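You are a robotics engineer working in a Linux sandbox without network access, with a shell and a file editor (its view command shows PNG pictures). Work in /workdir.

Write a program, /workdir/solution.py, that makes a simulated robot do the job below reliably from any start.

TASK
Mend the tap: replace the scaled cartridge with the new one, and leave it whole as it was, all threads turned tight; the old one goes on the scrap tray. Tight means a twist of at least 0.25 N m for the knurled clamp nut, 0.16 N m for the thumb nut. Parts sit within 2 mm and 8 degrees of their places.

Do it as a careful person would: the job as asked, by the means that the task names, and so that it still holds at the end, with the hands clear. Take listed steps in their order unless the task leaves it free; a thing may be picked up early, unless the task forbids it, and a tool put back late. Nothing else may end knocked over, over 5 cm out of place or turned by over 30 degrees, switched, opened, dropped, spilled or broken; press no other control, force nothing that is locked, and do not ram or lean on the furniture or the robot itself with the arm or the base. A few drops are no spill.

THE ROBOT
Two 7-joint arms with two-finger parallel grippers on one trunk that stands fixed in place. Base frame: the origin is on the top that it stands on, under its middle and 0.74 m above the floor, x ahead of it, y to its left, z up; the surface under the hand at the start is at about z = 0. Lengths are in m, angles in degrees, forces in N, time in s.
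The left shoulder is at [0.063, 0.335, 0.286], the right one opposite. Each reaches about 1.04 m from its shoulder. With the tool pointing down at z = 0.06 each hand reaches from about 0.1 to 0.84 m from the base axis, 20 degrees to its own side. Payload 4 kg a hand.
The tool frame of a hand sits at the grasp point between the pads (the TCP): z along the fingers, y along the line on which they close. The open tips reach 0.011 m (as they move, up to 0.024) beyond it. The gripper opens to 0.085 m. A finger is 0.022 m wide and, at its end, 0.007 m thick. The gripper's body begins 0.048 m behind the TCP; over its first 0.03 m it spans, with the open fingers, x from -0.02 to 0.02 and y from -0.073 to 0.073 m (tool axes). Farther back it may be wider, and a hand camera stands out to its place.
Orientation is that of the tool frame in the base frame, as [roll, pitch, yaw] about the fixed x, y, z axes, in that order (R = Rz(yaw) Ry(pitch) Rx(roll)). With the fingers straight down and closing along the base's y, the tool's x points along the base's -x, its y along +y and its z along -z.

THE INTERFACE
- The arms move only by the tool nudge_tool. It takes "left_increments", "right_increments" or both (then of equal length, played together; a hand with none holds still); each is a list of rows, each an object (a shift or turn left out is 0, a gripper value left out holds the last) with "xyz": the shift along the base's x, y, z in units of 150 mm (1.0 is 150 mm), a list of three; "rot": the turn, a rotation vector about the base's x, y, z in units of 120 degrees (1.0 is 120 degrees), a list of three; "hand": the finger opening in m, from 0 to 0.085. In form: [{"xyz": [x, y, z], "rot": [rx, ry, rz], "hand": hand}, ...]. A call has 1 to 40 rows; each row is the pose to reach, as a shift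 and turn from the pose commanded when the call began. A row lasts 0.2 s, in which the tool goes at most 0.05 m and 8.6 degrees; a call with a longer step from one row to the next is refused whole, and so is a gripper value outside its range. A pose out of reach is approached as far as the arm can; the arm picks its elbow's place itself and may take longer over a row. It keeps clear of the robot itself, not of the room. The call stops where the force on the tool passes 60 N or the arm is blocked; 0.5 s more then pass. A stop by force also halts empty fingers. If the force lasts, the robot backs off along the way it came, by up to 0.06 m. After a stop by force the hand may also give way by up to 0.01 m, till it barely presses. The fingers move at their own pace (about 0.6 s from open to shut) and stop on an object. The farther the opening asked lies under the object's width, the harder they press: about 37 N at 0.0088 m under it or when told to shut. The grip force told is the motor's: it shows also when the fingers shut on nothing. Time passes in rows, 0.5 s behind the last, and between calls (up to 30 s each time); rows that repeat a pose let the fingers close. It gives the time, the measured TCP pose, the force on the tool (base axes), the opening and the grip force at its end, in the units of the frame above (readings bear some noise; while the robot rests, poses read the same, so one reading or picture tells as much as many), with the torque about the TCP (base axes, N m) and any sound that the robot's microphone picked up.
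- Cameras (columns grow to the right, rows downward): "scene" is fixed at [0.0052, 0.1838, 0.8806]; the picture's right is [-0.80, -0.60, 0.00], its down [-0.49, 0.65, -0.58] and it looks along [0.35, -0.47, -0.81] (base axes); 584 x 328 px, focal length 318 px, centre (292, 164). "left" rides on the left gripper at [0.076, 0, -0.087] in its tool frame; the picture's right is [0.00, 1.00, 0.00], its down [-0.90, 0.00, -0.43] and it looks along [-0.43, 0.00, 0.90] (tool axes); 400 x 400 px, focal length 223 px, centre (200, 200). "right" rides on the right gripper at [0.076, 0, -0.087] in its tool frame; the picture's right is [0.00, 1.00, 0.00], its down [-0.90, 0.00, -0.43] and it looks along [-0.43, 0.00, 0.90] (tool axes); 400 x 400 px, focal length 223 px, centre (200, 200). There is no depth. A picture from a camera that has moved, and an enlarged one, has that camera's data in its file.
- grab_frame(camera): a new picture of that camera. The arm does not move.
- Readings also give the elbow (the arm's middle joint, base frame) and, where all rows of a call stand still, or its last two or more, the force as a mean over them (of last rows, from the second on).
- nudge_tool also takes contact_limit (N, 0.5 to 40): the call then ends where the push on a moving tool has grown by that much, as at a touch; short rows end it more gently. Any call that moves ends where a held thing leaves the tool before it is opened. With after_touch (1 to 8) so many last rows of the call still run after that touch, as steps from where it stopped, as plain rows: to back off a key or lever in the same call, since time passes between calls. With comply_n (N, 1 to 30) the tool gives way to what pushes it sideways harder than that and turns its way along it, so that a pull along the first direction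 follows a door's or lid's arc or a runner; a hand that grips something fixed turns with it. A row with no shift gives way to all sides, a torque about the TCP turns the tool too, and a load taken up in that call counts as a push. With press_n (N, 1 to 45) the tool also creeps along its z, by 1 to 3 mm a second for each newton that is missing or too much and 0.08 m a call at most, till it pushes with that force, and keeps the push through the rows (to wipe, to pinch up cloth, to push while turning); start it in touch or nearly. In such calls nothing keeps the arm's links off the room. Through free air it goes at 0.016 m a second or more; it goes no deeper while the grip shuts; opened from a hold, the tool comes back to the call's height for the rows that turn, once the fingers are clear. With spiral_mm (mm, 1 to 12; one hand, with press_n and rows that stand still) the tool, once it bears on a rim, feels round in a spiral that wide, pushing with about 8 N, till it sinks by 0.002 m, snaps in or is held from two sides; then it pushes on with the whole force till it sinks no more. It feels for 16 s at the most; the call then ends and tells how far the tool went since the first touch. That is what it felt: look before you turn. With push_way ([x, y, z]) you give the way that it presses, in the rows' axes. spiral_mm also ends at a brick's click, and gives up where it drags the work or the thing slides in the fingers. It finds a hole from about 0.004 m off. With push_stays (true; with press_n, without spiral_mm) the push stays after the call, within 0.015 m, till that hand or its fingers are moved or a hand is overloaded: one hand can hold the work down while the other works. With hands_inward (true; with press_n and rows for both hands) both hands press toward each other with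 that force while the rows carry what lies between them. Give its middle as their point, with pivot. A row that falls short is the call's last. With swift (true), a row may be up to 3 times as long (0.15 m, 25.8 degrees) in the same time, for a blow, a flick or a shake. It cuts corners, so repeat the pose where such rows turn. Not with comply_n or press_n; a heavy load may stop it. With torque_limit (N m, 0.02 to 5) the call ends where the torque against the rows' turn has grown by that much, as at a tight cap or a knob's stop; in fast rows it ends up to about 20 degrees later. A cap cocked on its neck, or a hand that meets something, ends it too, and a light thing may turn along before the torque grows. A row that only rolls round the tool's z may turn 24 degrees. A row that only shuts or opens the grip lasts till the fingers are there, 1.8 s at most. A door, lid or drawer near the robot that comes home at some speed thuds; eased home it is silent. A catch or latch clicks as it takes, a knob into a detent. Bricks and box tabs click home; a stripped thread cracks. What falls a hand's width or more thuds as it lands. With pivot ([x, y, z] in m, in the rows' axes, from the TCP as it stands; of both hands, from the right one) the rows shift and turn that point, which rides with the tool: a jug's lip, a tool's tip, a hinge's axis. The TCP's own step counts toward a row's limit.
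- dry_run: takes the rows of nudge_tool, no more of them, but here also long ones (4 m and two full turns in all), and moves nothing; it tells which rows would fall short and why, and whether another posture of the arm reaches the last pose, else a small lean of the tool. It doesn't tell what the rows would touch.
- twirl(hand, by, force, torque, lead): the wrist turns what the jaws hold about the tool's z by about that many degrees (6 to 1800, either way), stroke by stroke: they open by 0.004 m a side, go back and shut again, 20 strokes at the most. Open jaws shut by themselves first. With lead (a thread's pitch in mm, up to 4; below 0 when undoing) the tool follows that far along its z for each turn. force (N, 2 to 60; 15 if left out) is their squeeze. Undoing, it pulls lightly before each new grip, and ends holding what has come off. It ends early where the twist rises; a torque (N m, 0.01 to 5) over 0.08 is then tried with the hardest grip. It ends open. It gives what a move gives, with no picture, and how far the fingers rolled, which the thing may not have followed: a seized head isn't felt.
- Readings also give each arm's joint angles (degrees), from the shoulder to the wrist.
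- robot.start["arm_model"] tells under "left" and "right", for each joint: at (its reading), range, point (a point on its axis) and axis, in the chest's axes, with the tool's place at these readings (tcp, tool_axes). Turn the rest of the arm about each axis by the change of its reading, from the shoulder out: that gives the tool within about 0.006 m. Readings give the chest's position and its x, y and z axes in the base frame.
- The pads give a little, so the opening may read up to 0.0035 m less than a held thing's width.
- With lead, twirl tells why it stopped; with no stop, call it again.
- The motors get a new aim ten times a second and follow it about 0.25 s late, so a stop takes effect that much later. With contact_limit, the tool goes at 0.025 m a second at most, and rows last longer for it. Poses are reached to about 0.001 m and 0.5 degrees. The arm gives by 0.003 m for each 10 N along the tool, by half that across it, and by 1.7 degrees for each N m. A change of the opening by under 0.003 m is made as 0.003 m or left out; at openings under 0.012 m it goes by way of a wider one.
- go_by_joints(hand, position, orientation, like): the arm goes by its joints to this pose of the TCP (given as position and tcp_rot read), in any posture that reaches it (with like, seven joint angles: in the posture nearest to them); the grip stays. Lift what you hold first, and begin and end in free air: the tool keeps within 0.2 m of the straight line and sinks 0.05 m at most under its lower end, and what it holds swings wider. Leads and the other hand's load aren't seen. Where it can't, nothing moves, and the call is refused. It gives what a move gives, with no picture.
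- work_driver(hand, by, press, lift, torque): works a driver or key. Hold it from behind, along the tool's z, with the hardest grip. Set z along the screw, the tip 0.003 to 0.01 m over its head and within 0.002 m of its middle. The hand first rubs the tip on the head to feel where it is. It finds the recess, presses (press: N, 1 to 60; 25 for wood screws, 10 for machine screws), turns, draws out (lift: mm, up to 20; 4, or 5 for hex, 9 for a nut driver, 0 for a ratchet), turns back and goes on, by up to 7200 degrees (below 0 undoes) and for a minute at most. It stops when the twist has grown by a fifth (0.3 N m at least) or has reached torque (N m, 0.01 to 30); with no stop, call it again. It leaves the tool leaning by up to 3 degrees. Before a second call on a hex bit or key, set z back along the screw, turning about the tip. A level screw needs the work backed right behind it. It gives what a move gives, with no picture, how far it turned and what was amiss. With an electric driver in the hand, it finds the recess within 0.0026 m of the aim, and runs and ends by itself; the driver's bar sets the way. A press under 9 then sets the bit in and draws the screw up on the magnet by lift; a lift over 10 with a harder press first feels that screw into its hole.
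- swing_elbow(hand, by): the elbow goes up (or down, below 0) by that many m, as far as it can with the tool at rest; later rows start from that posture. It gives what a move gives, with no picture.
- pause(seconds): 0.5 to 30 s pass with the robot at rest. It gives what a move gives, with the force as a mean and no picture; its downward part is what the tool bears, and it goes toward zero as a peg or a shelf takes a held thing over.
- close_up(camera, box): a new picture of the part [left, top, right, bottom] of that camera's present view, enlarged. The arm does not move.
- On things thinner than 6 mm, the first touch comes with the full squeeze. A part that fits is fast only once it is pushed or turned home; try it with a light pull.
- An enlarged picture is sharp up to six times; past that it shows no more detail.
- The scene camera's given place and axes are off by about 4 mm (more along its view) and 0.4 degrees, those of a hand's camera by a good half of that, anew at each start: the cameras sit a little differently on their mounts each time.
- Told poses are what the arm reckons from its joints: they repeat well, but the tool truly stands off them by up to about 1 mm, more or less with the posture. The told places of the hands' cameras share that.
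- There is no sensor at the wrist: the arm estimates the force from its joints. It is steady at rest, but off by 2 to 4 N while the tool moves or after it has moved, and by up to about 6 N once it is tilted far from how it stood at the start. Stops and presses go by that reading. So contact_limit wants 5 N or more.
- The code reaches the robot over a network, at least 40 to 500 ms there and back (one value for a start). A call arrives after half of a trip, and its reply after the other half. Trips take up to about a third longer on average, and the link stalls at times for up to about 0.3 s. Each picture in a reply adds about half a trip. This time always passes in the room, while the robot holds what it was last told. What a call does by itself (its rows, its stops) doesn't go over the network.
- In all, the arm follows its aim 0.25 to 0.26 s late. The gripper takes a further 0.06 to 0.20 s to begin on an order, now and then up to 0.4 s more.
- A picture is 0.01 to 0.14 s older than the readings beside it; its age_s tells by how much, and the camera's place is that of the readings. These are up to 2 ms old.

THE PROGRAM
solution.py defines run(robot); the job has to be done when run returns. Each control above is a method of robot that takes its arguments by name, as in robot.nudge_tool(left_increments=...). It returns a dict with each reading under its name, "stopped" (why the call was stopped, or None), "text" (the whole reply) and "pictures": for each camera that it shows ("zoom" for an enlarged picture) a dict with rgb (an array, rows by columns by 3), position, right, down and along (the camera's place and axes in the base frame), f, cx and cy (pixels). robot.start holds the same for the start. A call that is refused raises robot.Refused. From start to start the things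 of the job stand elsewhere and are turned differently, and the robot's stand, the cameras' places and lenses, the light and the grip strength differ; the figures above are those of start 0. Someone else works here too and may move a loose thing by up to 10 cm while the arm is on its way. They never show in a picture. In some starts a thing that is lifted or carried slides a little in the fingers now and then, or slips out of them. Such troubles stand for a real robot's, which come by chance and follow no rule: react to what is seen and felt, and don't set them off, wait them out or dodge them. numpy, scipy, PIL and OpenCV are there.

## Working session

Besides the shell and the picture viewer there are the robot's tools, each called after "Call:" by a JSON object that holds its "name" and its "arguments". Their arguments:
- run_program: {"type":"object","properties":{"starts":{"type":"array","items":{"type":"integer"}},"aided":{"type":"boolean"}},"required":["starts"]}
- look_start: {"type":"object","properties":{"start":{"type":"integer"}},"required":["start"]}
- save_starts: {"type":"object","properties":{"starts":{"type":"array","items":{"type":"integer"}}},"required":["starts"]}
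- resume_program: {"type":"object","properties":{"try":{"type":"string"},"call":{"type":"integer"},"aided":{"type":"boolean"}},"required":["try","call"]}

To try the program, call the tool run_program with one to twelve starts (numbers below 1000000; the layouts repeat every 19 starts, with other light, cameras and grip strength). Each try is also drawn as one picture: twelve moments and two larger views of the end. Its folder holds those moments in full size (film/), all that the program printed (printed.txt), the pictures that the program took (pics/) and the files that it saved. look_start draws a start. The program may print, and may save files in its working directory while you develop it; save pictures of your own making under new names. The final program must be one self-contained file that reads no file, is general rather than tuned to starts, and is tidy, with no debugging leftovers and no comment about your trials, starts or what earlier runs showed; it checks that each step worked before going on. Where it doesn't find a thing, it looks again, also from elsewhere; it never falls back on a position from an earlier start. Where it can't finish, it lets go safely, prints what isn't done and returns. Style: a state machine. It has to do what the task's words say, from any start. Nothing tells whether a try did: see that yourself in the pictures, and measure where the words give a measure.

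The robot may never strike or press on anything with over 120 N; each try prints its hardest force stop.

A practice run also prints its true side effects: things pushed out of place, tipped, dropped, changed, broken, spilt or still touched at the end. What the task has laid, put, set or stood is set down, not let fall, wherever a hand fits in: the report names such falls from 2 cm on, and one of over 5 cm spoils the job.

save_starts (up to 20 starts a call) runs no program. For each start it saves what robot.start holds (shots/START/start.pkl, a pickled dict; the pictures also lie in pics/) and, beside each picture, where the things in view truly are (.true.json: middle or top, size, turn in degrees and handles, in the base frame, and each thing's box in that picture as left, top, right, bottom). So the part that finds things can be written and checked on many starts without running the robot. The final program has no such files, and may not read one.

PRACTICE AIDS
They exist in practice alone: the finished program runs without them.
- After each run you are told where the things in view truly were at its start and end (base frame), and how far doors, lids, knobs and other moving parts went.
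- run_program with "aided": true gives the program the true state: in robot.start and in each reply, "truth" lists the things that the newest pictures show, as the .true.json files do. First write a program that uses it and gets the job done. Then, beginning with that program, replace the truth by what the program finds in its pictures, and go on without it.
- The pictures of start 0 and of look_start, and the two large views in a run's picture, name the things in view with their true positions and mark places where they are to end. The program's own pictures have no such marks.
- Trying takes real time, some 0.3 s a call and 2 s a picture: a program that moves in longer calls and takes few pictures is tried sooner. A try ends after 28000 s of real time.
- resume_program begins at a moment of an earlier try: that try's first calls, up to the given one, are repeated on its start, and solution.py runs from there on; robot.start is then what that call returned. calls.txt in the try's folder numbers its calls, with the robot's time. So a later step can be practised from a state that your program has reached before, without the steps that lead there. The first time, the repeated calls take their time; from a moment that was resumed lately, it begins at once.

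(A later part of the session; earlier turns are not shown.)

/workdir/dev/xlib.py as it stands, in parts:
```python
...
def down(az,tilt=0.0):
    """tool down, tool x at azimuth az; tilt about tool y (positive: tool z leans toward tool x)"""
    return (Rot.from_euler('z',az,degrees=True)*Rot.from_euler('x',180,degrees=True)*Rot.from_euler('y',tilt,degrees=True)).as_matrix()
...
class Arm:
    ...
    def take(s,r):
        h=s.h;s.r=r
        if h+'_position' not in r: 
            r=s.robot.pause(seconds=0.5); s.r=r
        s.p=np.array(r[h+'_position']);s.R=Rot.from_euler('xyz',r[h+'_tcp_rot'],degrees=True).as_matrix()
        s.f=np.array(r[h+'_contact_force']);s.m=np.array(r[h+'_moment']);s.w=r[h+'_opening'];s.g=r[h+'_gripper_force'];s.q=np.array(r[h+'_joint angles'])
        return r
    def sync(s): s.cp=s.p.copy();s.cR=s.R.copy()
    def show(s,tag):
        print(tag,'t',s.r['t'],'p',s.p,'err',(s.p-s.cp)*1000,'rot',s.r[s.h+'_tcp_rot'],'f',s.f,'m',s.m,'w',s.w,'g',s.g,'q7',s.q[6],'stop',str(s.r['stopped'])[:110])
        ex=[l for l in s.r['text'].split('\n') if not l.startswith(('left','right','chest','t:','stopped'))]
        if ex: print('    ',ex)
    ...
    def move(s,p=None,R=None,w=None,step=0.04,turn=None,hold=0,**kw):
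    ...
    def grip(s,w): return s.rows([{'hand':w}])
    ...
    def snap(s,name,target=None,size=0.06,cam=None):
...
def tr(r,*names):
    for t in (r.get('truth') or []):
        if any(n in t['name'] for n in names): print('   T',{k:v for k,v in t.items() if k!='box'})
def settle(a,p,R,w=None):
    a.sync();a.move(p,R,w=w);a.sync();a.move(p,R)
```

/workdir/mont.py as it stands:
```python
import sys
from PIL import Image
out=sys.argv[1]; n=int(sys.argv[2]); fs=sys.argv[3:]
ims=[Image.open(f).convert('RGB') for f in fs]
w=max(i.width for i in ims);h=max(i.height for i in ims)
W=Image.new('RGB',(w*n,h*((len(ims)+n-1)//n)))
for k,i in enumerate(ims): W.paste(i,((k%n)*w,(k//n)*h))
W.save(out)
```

Call:
{"name": "resume_program", "arguments": {"try": "010_start0", "call": 167, "aided": true}}

```text
start 0: the program ran to its end; ended at 658 s after 22 calls; force stops 0; side effects: none; picture: runs/011_start0/film.png
truly, at the start (base frame, m): new cartridge middle [0.266, 0.008, 0.036], turned -88.0 degrees; tap lever middle [0.27, -0.14, 0.149], turned -90.0 degrees; dome cover middle [0.308, -0.14, 0.12], turned -90.0 degrees; thumb nut middle [0.308, -0.14, 0.159], turned -90.0 degrees; scrap tray middle [0.248, -0.362, 0.014], turned -21.0 degrees; mixer tap leaflet middle [0.561, -0.24, 0.133], turned -91.0 degrees; folded blue t-shirt middle [0.594, 0.244, 0.03], turned 91.0 degrees; folded grey t-shirt middle [0.598, 0.251, 0.01], turned 89.0 degrees; spare mixer tap middle [0.29, -0.14, 0.058], turned -90.0 degrees; blue spares tray middle [0.267, 0.028, 0.006], turned -88.0 degrees; yellow whale t-shirt middle [0.604, -0.547, 0.033], its own corners (two of the hem, then the upper outer ends) [[0.692, -0.512, 0.013], [0.61, -0.507,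 0.002], [0.527, -0.479, 0.004], [0.639, -0.639, 0.001]], the middle of its top edge [0.523, -0.585, 0.006], 21% lying open
truly, at the end (base frame, m): new cartridge middle [0.307, -0.139, 0.128], turned -91.0 degrees; tap lever middle [0.376, 0.129, 0.007], turned -90.0 degrees; knurled clamp nut middle [0.309, -0.139, 0.12], turned 178.0 degrees; dome cover middle [0.4, -0.05, 0.018], turned -90.0 degrees; thumb nut middle [0.4, 0.02, 0.007], turned 0.0 degrees; scaled cartridge middle [0.158, -0.001, 0.032], turned -19.0 degrees; scrap tray middle [0.248, -0.362, 0.014], turned -21.0 degrees; spare mixer tap middle [0.291, -0.139, 0.058], turned -90.0 degrees; blue spares tray middle [0.267, 0.028, 0.006], turned -88.0 degrees; mixer tap leaflet middle [0.561, -0.24, 0.133], turned -91.0 degrees; yellow whale t-shirt middle [0.604, -0.547, 0.033], its own corners (two of the hem, then the upper outer ends) [[0.692, -0.512, 0.013], [0.61, -0.507, 0.002], [0.527, -0.479, 0.004], [0.639, -0.639, 0.001]], the middle of its top edge [0.523, -0.585, 0.006], 21% lying open
   T {'name': 'new cartridge', 'centre': [0.307, -0.139, 0.128], 'size': [0.025, 0.028, 0.064], 'yaw': -90.0, 'tilt': 0, 'foot_top_z': [0.096, 0.161]}
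   T {'name': 'spare mixer tap', 'centre': [0.291, -0.139, 0.058], 'size': [0.136, 0.185, 0.116], 'yaw': -90.0, 'tilt': 0, 'foot_top_z': [0.0, 0.116]}
g t 522.5 p [0.3625 0.1988 0.0227] err [ 2.5  0.3 -5.3] rot [-179.9, -0.1, -90.0] f [ 1.6  3.2 34.2] m [0.01 0.82 0.13] w 0.04 g 33.6 q7 86.7 stop None
c2 t 532.4 p [ 0.3084 -0.139   0.1391] err [0. 0. 0.] rot [179.9, -0.3, -0.4] f [0.9 1.6 0.3] m [-0.53  0.15  0.06] w 0.04 g 33.0 q7 -38.5 stop stopped in row 25 (left hand): the force on the tool changed by as much as was asked; the commanded pose now l
   T {'name': 'knurled clamp nut', 'centre': [0.308, -0.139, 0.129], 'size': [0.041, 0.039, 0.025], 'yaw': 90.0, 'tilt': 0, 'foot_top_z': [0.116, 0.141]}
tw t 569.4 p [ 0.3086 -0.1396  0.1378] err [ 0.2 -0.6 -1.3] rot [-179.8, 0.5, 179.7] f [ 0.3  1.5 -1.8] m [-0.36  0.08  0.08] w 0.0588 g 0.1 q7 99.2 stop None
     ['fingers rolled: 540.0', 'strokes: 4']
None
   T {'name': 'knurled clamp nut', 'centre': [0.308, -0.139, 0.124], 'size': [0.041, 0.039, 0.025], 'yaw': -90.0, 'tilt': 0, 'foot_top_z': [0.111, 0.136]}
   T {'name': 'spare mixer tap', 'centre': [0.291, -0.139, 0.058], 'size': [0.136, 0.185, 0.116], 'yaw': -90.0, 'tilt': 0, 'foot_top_z': [0.0, 0.116]}
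tw t 617.6 p [ 0.3087 -0.1395  0.1362] err [ 0.3 -0.5 -2.9] rot [-179.7, 0.5, 179.5] f [ 1.5  0.1 -0.2] m [-0.16  0.24 -0.06] w 0.0588 g 0.0 q7 95.0 stop None
     ['fingers rolled: 540.0', 'strokes: 4']
None
   T {'name': 'knurled clamp nut', 'centre': [0.308, -0.139, 0.122], 'size': [0.041, 0.039, 0.025], 'yaw': 89.0, 'tilt': 0, 'foot_top_z': [0.109, 0.134]}
   T {'name': 'spare mixer tap', 'centre': [0.291, -0.139, 0.058], 'size': [0.136, 0.185, 0.116], 'yaw': -90.0, 'tilt': 0, 'foot_top_z': [0.0, 0.116]}
tw t 656.4 p [ 0.309  -0.1403  0.135 ] err [ 0.6 -1.3 -4.1] rot [-179.8, 0.4, -93.3] f [ 0.1  3.2 -2. ] m [-0.34  0.07 -0.15] w 0.0588 g 0.0 q7 20.4 stop the twist at the wrist rose to the torque asked for
     ['fingers rolled: 261.0', 'strokes: 4']
the twist at the wrist rose to the torque asked for
   T {'name': 'knurled clamp nut', 'centre': [0.309, -0.139, 0.12], 'size': [0.041, 0.039, 0.025], 'yaw': 178.0, 'tilt': 0, 'foot_top_z': [0.108, 0.133]}
   T {'name': 'spare mixer tap', 'centre': [0.291, -0.139, 0.058], 'size': [0.136, 0.185, 0.116], 'yaw': -90.0, 'tilt': 0, 'foot_top_z': [0.0, 0.116]}
```

```bash
cd /workdir/runs/011_start0; head -7 printed.txt | cut -c1-300; tail -24 calls.txt | tr '\n' ';'; python3 ../../mont.py ../../v/a.png 3 new_in.png s1.png g3.png
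```

```text
c1 t 508.7 p [ 0.3081 -0.1397  0.142 ] err [0. 0. 0.] rot [180.0, -0.1, -179.8] f [ 2.3  1.4 -1.3] m [-0.26  0.28  0.1 ] w 0.0248 g 36.8 q7 116.4 stop stopped in row 15 (left hand): the force on the tool changed by as much as was asked; the commanded pose now l
p15 t 510.4 p [ 0.3081 -0.1397  0.142 ] err [0. 0. 0.] rot [-179.9, -0.1, -179.8] f [-0.5  6.9 15.4] m [-0.1   0.34  0.11] w 0.0248 g 36.9 q7 116.3 stop None
p30 t 512.2 p [ 0.3083 -0.1397  0.1402] err [0. 0. 0.] rot [-179.9, 0.2, -179.8] f [-2.9 12.  29.1] m [-0.02  0.32  0.14] w 0.0248 g 36.3 q7 116.1 stop None
   T {'name': 'new cartridge', 'centre': [0.307, -0.139, 0.128], 'size': [0.025, 0.028, 0.064], 'yaw': -90.0, 'tilt': 0, 'foot_top_z': [0.096, 0.161]}
   T {'name': 'spare mixer tap', 'centre': [0.291, -0.139, 0.058], 'size': [0.136, 0.185, 0.116], 'yaw': -90.0, 'tilt': 0, 'foot_top_z': [0.0, 0.116]}
g t 522.5 p [0.3625 0.1988 0.0227] err [ 2.5  0.3 -5.3] rot [-179.9, -0.1, -90.0] f [ 1.6  3.2 34.2] m [0.01 0.82 0.13] w 0.04 g 33.6 q7 86.7 stop None
c2 t 532.4 p [ 0.3084 -0.139   0.1391] err [0. 0. 0.] rot [179.9, -0.3, -0.4] f [0.9 1.6 0.3] m [-0.53  0.15  0.06] w 0.04 g 33.0 q7 -38.5 stop stopped in row 25 (left hand): the force on the tool changed by as much as was asked; the commanded pose now l
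166 502.5 s nudge_tool;167 504.0 s nudge_tool;168 504.8 s nudge_tool;169 508.7 s nudge_tool;170 510.4 s nudge_tool;171 512.2 s nudge_tool;172 513.8 s nudge_tool;173 514.8 s nudge_tool;174 514.9 s close_up;175 518.0 s nudge_tool;176 519.5 s nudge_tool;177 520.8 s nudge_tool;178 522.5 s nudge_tool;179 524.1 s nudge_tool;180 526.9 s nudge_tool;181 532.4 s nudge_tool;182 532.5 s close_up;183 569.4 s twirl;184 569.5 s close_up;185 617.6 s twirl;186 617.7 s close_up;187 656.4 s twirl;188 656.5 s close_up;189 657.7 s nudge_tool;
```

View /workdir/v/a.png

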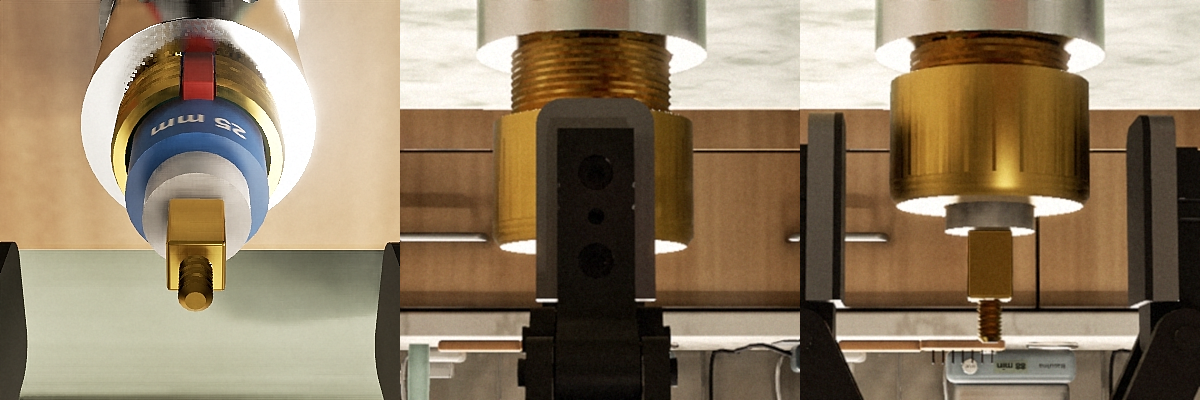

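```bash
cd /workdir; cat > dev/e10.py <<'E'
def run(robot):
    a=Arm(robot,'left');b=Arm(robot,'right')
    tap=np.array([0.3084,-0.1393,0.0])
    P=np.array([0.40,-0.05,0])
    settle(a,P+[0,0,0.2],down(-90),w=0.07);a.move(P+[0,0,0.08],down(0));a.move(P+[0,0,0.033],step=0.02);a.grip(0);a.show('g')
    a.move(P+[0,0,0.21]);a.move(tap+[0,0,0.21],down(0));a.move(tap+[0,0,0.175])
    a.move(tap+[0,0,0.13],step=0.002,contact_limit=7);a.show('c2')
    for F in (8,15,25):
        a.move(hold=5,press_n=F);a.show('p%d'%F)
    a.move(a.cp+[0,0,0.007]);a.show('relief');a.grip(0.07);a.sync();a.move(tap+[0,0,0.21]);a.show('up')
    tr(a.snap('dome_in',tap+[0,0,0.14],0.07),'dome','spare mi')
    P=np.array([0.42,0.13,0])
    settle(a,P+[0,0,0.2],down(0),w=0.06);a.move(P+[0,0,0.06],down(0,-10));a.move(P+[0,0,0.0275],step=0.02);a.grip(0);a.show('g')
    a.move(P+[0,0,0.2]);a.move(tap+[0,0,0.2],down(0))
    tr(a.snap('lever_h',a.p-[0,0,0.02],0.07),'lever')
    a.move(tap+[0,0,0.155],step=0.002,contact_limit=7);a.show('c3')
    tr(a.snap('lever_in',a.p-[0,0,0.02],0.07),'lever')
    a.grip(0.06);a.sync();a.move(tap+[0,0,0.21]);tr(a.snap('lever_in2',tap+[0,0,0.15],0.07),'lever')
    P=np.array([0.40,0.02,0])
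    settle(a,P+[0,0,0.2],down(0),w=0.045);a.move(P+[0,0,0.06]);a.move(P+[0,0,0.027],step=0.02);a.grip(0);a.show('g')
    a.move(P+[0,0,0.2]);a.move(tap+[0,0,0.2],down(0))
    a.move(tap+[0,0,0.17],step=0.002,contact_limit=7);a.show('c4')
    tr(b.snap('s1',tap+[0,0,0.15],0.08),'thumb')
    for k in range(6):
        r=a.take(robot.twirl(hand='left',by=540,lead=0.8,force=30,torque=0.16));a.show('tw')
        r=b.snap('g%d'%(k+1),tap+[0,0,0.15],0.08);tr(r,'thumb','lever')
        if a.r['stopped']: break
    for T in (0.25,0.35,0.5,0.7,1.0):
        r=a.take(robot.twirl(hand='left',by=90,lead=0.8,force=30,torque=T));a.show('T%.2f'%T)
        tr(b.snap('t',tap+[0,0,0.15],0.08),'thumb','lever','spare mi')
E
cat dev/xlib.py dev/e10.py > solution.py
```

```text
(no output)
```

Call:
{"name": "resume_program", "arguments": {"try": "011_start0", "call": 189, "aided": true}}

```text
start 0: the program ran to its end; ended at 914 s after 54 calls; force stops 0; side effects: none; picture: runs/012_start0/film.png
truly, at the start (base frame, m): new cartridge middle [0.266, 0.008, 0.036], turned -88.0 degrees; tap lever middle [0.27, -0.14, 0.149], turned -90.0 degrees; dome cover middle [0.308, -0.14, 0.12], turned -90.0 degrees; thumb nut middle [0.308, -0.14, 0.159], turned -90.0 degrees; scrap tray middle [0.248, -0.362, 0.014], turned -21.0 degrees; mixer tap leaflet middle [0.561, -0.24, 0.133], turned -91.0 degrees; folded blue t-shirt middle [0.594, 0.244, 0.03], turned 91.0 degrees; folded grey t-shirt middle [0.598, 0.251, 0.01], turned 89.0 degrees; spare mixer tap middle [0.29, -0.14, 0.058], turned -90.0 degrees; blue spares tray middle [0.267, 0.028, 0.006], turned -88.0 degrees; yellow whale t-shirt middle [0.604, -0.547, 0.033], its own corners (two of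 the hem, then the upper outer ends) [[0.692, -0.512, 0.013], [0.61, -0.507, 0.002], [0.527, -0.479, 0.004], [0.639, -0.639, 0.001]], the middle of its top edge [0.523, -0.585, 0.006], 21% lying open
truly, at the end (base frame, m): new cartridge middle [0.307, -0.139, 0.128], turned -91.0 degrees; tap lever middle [0.271, -0.137, 0.149], turned -93.0 degrees; knurled clamp nut middle [0.309, -0.139, 0.12], turned 178.0 degrees; dome cover middle [0.309, -0.139, 0.12], turned -95.0 degrees; thumb nut middle [0.309, -0.139, 0.159], turned -2.0 degrees; scaled cartridge middle [0.158, -0.001, 0.032], turned -19.0 degrees; scrap tray middle [0.248, -0.362, 0.014], turned -21.0 degrees; spare mixer tap middle [0.291, -0.139, 0.058], turned -90.0 degrees; blue spares tray middle [0.267, 0.028, 0.006], turned -88.0 degrees; mixer tap leaflet middle [0.561, -0.24, 0.133], turned -91.0 degrees; yellow whale t-shirt middle [0.604, -0.547, 0.033], its own corners (two of the hem, then the upper outer ends) [[0.692, -0.512, 0.013], [0.61, -0.507, 0.002], [0.527, -0.479, 0.004], [0.639, -0.639, 0.001]], the middle of its top edge [0.523, -0.585, 0.006], 21% lying open
69.6 stop the twist at the wrist rose to the torque asked for
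     ['fingers rolled: 21.0', 'strokes: 2']
   T {'name': 'tap lever', 'centre': [0.271, -0.137, 0.149], 'size': [0.036, 0.111, 0.021], 'yaw': -93.0, 'tilt': 0, 'foot_top_z': [0.138, 0.159]}
   T {'name': 'thumb nut', 'centre': [0.309, -0.139, 0.159], 'size': [0.025, 0.024, 0.014], 'yaw': -2.0, 'tilt': 0, 'foot_top_z': [0.152, 0.165]}
   T {'name': 'spare mixer tap', 'centre': [0.291, -0.139, 0.058], 'size': [0.136, 0.185, 0.116], 'yaw': -90.0, 'tilt': 0, 'foot_top_z': [0.0, 0.116]}
T0.50 t 875.2 p [ 0.3089 -0.1393  0.1774] err [-0.2  0.  -4.2] rot [178.9, 0.7, 119.9] f [ 2.5  2.3 -0.9] m [-0.66  0.41 -0.11] w 0.0369 g 0.1 q7 147.8 stop None
     ['fingers rolled: 90.0', 'strokes: 2']
   T {'name': 'tap lever', 'centre': [0.271, -0.137, 0.149], 'size': [0.036, 0.111, 0.021], 'yaw': -93.0, 'tilt': 0, 'foot_top_z': [0.138, 0.159]}
   T {'name': 'thumb nut', 'centre': [0.309, -0.139, 0.159], 'size': [0.025, 0.024, 0.014], 'yaw': -2.0, 'tilt': 0, 'foot_top_z': [0.152, 0.165]}
   T {'name': 'spare mixer tap', 'centre': [0.291, -0.139, 0.058], 'size': [0.136, 0.185, 0.116], 'yaw': -90.0, 'tilt': 0, 'foot_top_z': [0.0, 0.116]}
T0.70 t 898.6 p [ 0.3088 -0.1391  0.1775] err [-0.3  0.2 -4.1] rot [179.3, 0.7, 150.4] f [ 1.8  0.9 -2.8] m [-0.1   0.43 -0.02] w 0.0376 g 0.1 q7 121.5 stop None
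     ['fingers rolled: 90.0', 'strokes: 2']
   T {'name': 'tap lever', 'centre': [0.271, -0.137, 0.149], 'size': [0.036, 0.111, 0.021], 'yaw': -93.0, 'tilt': 0, 'foot_top_z': [0.138, 0.159]}
   T {'name': 'thumb nut', 'centre': [0.309, -0.139, 0.159], 'size': [0.025, 0.024, 0.014], 'yaw': -2.0, 'tilt': 0, 'foot_top_z': [0.152, 0.165]}
   T {'name': 'spare mixer tap', 'centre': [0.291, -0.139, 0.058], 'size': [0.136, 0.185, 0.116], 'yaw': -90.0, 'tilt': 0, 'foot_top_z': [0.0, 0.116]}
T1.00 t 913.7 p [ 0.3089 -0.1392  0.1779] err [-0.2  0.1 -3.7] rot [179.1, 0.8, 121.7] f [ 3.   0.1 -1.9] m [-0.24  0.6  -0.01] w 0.0369 g 0.1 q7 146.8 stop None
     ['fingers rolled: 90.0', 'strokes: 2']
   T {'name': 'tap lever', 'centre': [0.271, -0.137, 0.149], 'size': [0.036, 0.111, 0.021], 'yaw': -93.0, 'tilt': 0, 'foot_top_z': [0.138, 0.159]}
   T {'name': 'thumb nut', 'centre': [0.309, -0.139, 0.159], 'size': [0.025, 0.024, 0.014], 'yaw': -2.0, 'tilt': 0, 'foot_top_z': [0.152, 0.165]}
   T {'name': 'spare mixer tap', 'centre': [0.291, -0.139, 0.058], 'size': [0.136, 0.185, 0.116], 'yaw': -90.0, 'tilt': 0, 'foot_top_z': [0.0, 0.116]}
```

```bash
cd /workdir/runs/012_start0; grep -v "spare mi" printed.txt | sed "s/'size': \[[^]]*\], //; s/ err \[[^]]*\]//; s/stopped in row.*/CONTACT/" | head -44| cut -c1-220; tail -56 calls.txt | awk '{printf "%s %s %s;",$1,$2,$4}'; python3 ../../mont.py ../../v/a.png 3 dome_in.png lever_h.png lever_in.png lever_in2.png s1.png t.png
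```

```text
g t 665.5 p [ 0.3997 -0.0506  0.033 ] rot [-179.7, 0.2, 0.2] f [ 2.4  0.6 -1.1] m [0.07 0.37 0.02] w 0.0476 g 36.7 q7 -44.0 stop None
c2 t 674.9 p [ 0.3084 -0.1396  0.1363] rot [-179.7, 0.2, 0.2] f [1.6 2.  0. ] m [-0.26  0.12  0.07] w 0.0476 g 36.9 q7 -59.6 stop CONTACT
p8 t 676.6 p [ 0.3086 -0.1397  0.1362] rot [-179.8, 0.1, 0.2] f [0.5 4.4 8. ] m [-0.17  0.14  0.07] w 0.0476 g 37.0 q7 -59.6 stop None
p15 t 678.4 p [ 0.3087 -0.1398  0.1361] rot [-179.8, 0.1, 0.2] f [-0.8  7.  15.2] m [-0.14  0.2   0.08] w 0.0476 g 37.0 q7 -59.6 stop None
p25 t 680.2 p [ 0.3097 -0.1399  0.127 ] rot [180.0, -0.1, 0.2] f [-0.9  7.5 20. ] m [-0.26  0.03  0.12] w 0.0476 g 36.4 q7 -59.6 stop None
relief t 681.0 p [ 0.3097 -0.1398  0.1271] rot [-179.9, 0.0, 0.2] f [0.7 3.8 9.2] m [-0.33 -0.01  0.12] w 0.0476 g 36.6 q7 -59.6 stop None
up t 683.8 p [ 0.3072 -0.1393  0.205 ] rot [-179.9, -0.1, 0.2] f [ 0.7  1.5 -0.4] m [-0.33  0.03  0.12] w 0.0704 g 0.1 q7 -60.3 stop None
   T {'name': 'dome cover', 'centre': [0.309, -0.14, 0.121], 'yaw': -90.0, 'tilt': 0, 'foot_top_z': [0.103, 0.139]}
g t 692.5 p [0.4203 0.1306 0.0272] rot [-179.7, 10.0, 0.2] f [ 1.   1.8 -2.4] m [-0.35  0.23  0.02] w 0.036 g 36.5 q7 -18.0 stop None
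   T {'name': 'tap lever', 'centre': [0.268, -0.14, 0.172], 'yaw': -89.0, 'tilt': 20, 'foot_top_z': [0.143, 0.2]}
c3 t 700.3 p [ 0.31  -0.139  0.176] rot [179.8, 0.1, 0.4] f [ 3.7  2.3 -1.1] m [-0.45  0.07 -0.01] w 0.036 g 36.5 q7 -60.1 stop CONTACT
   T {'name': 'tap lever', 'centre': [0.27, -0.14, 0.148], 'yaw': -89.0, 'tilt': 20, 'foot_top_z': [0.12, 0.177]}
   T {'name': 'tap lever', 'centre': [0.27, -0.139, 0.148], 'yaw': -91.0, 'tilt': 21, 'foot_top_z': [0.118, 0.178]}
g t 708.6 p [0.4    0.0193 0.0265] rot [-179.8, -0.4, -0.2] f [ 1.7  0.5 -1.7] m [0.   0.25 0.1 ] w 0.0236 g 37.2 q7 -39.1 stop None
c4 t 716.0 p [ 0.3091 -0.1393  0.1816] rot [-179.8, -0.4, -0.2] f [ 0.5  1.5 -0.6] m [-0.05  0.01  0.19] w 0.0236 g 36.2 q7 -60.8 stop CONTACT
   T {'name': 'thumb nut', 'centre': [0.309, -0.139, 0.162], 'yaw': 0.0, 'tilt': 0, 'foot_top_z': [0.155, 0.169]}
tw t 753.0 p [ 0.3096 -0.1393  0.1806] rot [-179.8, 0.7, 180.0] f [ 0.6  1.6 -1.6] m [-0.44  0.25 -0.03] w 0.036 g 0.1 q7 95.8 stop None
     ['fingers rolled: 540.0', 'strokes: 4']
   T {'name': 'tap lever', 'centre': [0.271, -0.138, 0.149], 'yaw': -92.0, 'tilt': 2, 'foot_top_z': [0.136, 0.161]}
   T {'name': 'thumb nut', 'centre': [0.309, -0.139, 0.161], 'yaw': -180.0, 'tilt': 0, 'foot_top_z': [0.154, 0.167]}
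tw t 799.0 p [ 0.3088 -0.1392  0.1794] rot [-179.4, 1.2, 179.9] f [ 1.7  1.8 -1.1] m [-0.4   0.41 -0.1 ] w 0.036 g 0.0 q7 95.5 stop None
     ['fingers rolled: 540.0', 'strokes: 4']
   T {'name': 'tap lever', 'centre': [0.271, -0.138, 0.149], 'yaw': -93.0, 'tilt': 0, 'foot_top_z': [0.139, 0.16]}
   T {'name': 'thumb nut', 'centre': [0.309, -0.139, 0.159], 'yaw': 0.0, 'tilt': 0, 'foot_top_z': [0.153, 0.166]}
tw t 840.8 p [ 0.3082 -0.1402  0.1783] rot [-178.6, 0.5, -119.2] f [-0.1  0.1 -1. ] m [-0.11  0.1   0.03] w 0.0369 g 0.0 q7 42.2 stop the twist at the wrist rose to the torque asked for
     ['heard: snap', 'fingers rolled: 350.0', 'strokes: 4']
   T {'name': 'tap lever', 'centre': [0.271, -0.137, 0.149], 'yaw': -93.0, 'tilt': 0, 'foot_top_z': [0.138, 0.159]}
   T {'name': 'thumb nut', 'centre': [0.309, -0.139, 0.159], 'yaw': 0.0, 'tilt': 0, 'foot_top_z': [0.152, 0.165]}
T0.25 t 852.8 p [ 0.3082 -0.1403  0.1782] rot [-179.0, 0.5, -120.4] f [ 1.3  2.5 -1.1] m [-0.4   0.3  -0.11] w 0.0376 g 0.0 q7 43.5 stop the twist at the wrist rose to the torque asked for
     ['fingers rolled: 1.0', 'strokes: 2']
   T {'name': 'tap lever', 'centre': [0.271, -0.137, 0.149], 'yaw': -93.0, 'tilt': 0, 'foot_top_z': [0.138, 0.159]}
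   T {'name': 'thumb nut', 'centre': [0.309, -0.139, 0.159], 'yaw': -2.0, 'tilt': 0, 'foot_top_z': [0.152, 0.165]}
T0.35 t 866.2 p [ 0.3083 -0.1397  0.1778] rot [-179.5, 1.0, -150.4] f [0.9 0.8 0.1] m [-0.19  0.38  0.02] w 0.0372 g 0.1 q7 69.6 stop the twist at the wrist rose to the torque asked for
     ['fingers rolled: 21.0', 'strokes: 2']
   T {'name': 'tap lever', 'centre': [0.271, -0.137, 0.149], 'yaw': -93.0, 'tilt': 0, 'foot_top_z': [0.138, 0.159]}
   T {'name': 'thumb nut', 'centre': [0.309, -0.139, 0.159], 'yaw': -2.0, 'tilt': 0, 'foot_top_z': [0.152, 0.165]}
T0.50 t 875.2 p [ 0.3089 -0.1393  0.1774] rot [178.9, 0.7, 119.9] f [ 2.5  2.3 -0.9] m [-0.66  0.41 -0.11] w 0.0369 g 0.1 q7 147.8 stop None
     ['fingers rolled: 90.0', 'strokes: 2']
   T {'name': 'tap lever', 'centre': [0.271, -0.137, 0.149], 'yaw': -93.0, 'tilt': 0, 'foot_top_z': [0.138, 0.159]}
   T {'name': 'thumb nut', 'centre': [0.309, -0.139, 0.159], 'yaw': -2.0, 'tilt': 0, 'foot_top_z': [0.152, 0.165]}
T0.70 t 898.6 p [ 0.3088 -0.1391  0.1775] rot [179.3, 0.7, 150.4] f [ 1.8  0.9 -2.8] m [-0.1   0.43 -0.02] w 0.0376 g 0.1 q7 121.5 stop None
     ['fingers rolled: 90.0', 'strokes: 2']
   T {'name': 'tap lever', 'centre': [0.271, -0.137, 0.149], 'yaw': -93.0, 'tilt': 0, 'foot_top_z': [0.138, 0.159]}
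   T {'name': 'thumb nut', 'centre': [0.309, -0.139, 0.159], 'yaw': -2.0, 'tilt': 0, 'foot_top_z': [0.152, 0.165]}
188 656.5 close_up;189 657.7 nudge_tool;190 659.0 nudge_tool;191 659.8 nudge_tool;192 662.6 nudge_tool;193 663.8 nudge_tool;194 665.5 nudge_tool;195 667.2 nudge_tool;196 668.6 nudge_tool;197 669.4 nudge_tool;198 674.9 nudge_tool;199 676.6 nudge_tool;200 678.4 nudge_tool;201 680.2 nudge_tool;202 681.0 nudge_tool;203 682.6 nudge_tool;204 683.8 nudge_tool;205 683.9 close_up;206 686.9 nudge_tool;207 688.4 nudge_tool;208 689.8 nudge_tool;209 690.8 nudge_tool;210 692.5 nudge_tool;211 694.2 nudge_tool;212 696.4 nudge_tool;213 696.4 close_up;214 700.3 nudge_tool;215 700.4 close_up;216 701.5 nudge_tool;217 702.3 nudge_tool;218 702.4 close_up;219 704.1 nudge_tool;220 704.9 nudge_tool;221 706.3 nudge_tool;222 707.2 nudge_tool;223 708.6 nudge_tool;224 711.0 nudge_tool;225 713.3 nudge_tool;226 716.0 nudge_tool;227 716.1 close_up;228 753.0 twirl;229 753.0 close_up;230 799.0 twirl;231 799.0 close_up;232 840.8 twirl;233 840.9 close_up;234 852.8 twirl;235 852.9 close_up;236 866.2 twirl;237 866.3 close_up;238 875.2 twirl;239 875.2 close_up;240 898.6 twirl;241 898.7 close_up;242 913.7 twirl;243 913.8 close_up;
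```

View /workdir/v/a.png

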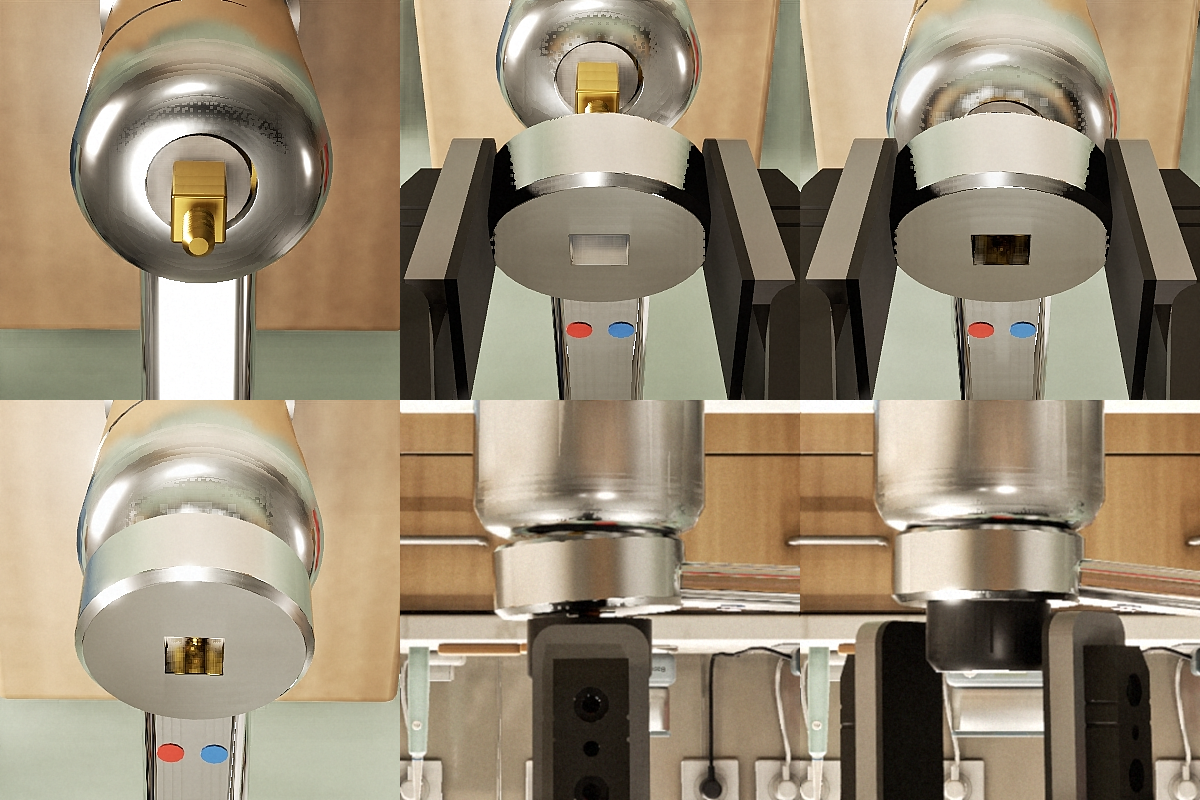

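```bash
cd /workdir; cat > dev/e11.py <<'E'
def get(r,n):
    for t in r.get('truth') or []:
        if t['name']==n: return t
def run(robot):
    tap=np.array(get(robot.start,'dome cover')['centre']);tap[2]=0
    a=Arm(robot,'left' if tap[1]<0 else 'right')
    s=1 if tap[1]<0 else -1
    a.move([tap[0],tap[1]+0.1,0.33]);a.move(R=down(-s*90));a.move(R=down(0))
    def st(tag):
        t=get(robot.grab_frame(camera=a.h),'new cartridge')
        if t: print(tag,np.array(t['centre'])-a.p,t['centre'],t['yaw'],t['tilt'],a.w,a.g,a.r['stopped'],a.r.get('heard'))
        else: print(tag,'unseen',a.w,a.r['stopped'])
        return t
    def mv(*x,**k):
        r=a.move(*x,**k)
        if (r['stopped'] and 'changed by' not in r['stopped']) or r.get('heard'): a.show('!!')
    t=st('first')
    for k in range(3):
        C=np.array(t['centre']);z=t['foot_top_z'][0];C[2]=z;C[0]+=0.0015
        mv(C+[0,0,0.11],w=0.05);t=st('above')
        if not t or t['tilt']>10: break
        C=np.array(t['centre']);C[2]=z;C[0]+=0.0015
        mv(C+[0,0,0.11]);mv(C+[0,0,0.046],step=0.02);a.grip(0)
        mv(C+[0,0,0.22]);mv(C+[0.1,0,0.22]);mv(C+[0,0,0.22]);t=st('carried')
        if a.w>0.02:
            mv(C+[0,0,0.07]);mv(C+[0,0,0.04],step=0.002,contact_limit=6);a.grip(0.05);mv(C+[0,0,0.11])
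        elif not t: break
E
cat dev/xlib.py dev/e11.py > solution.py
```

```text
(no output)
```

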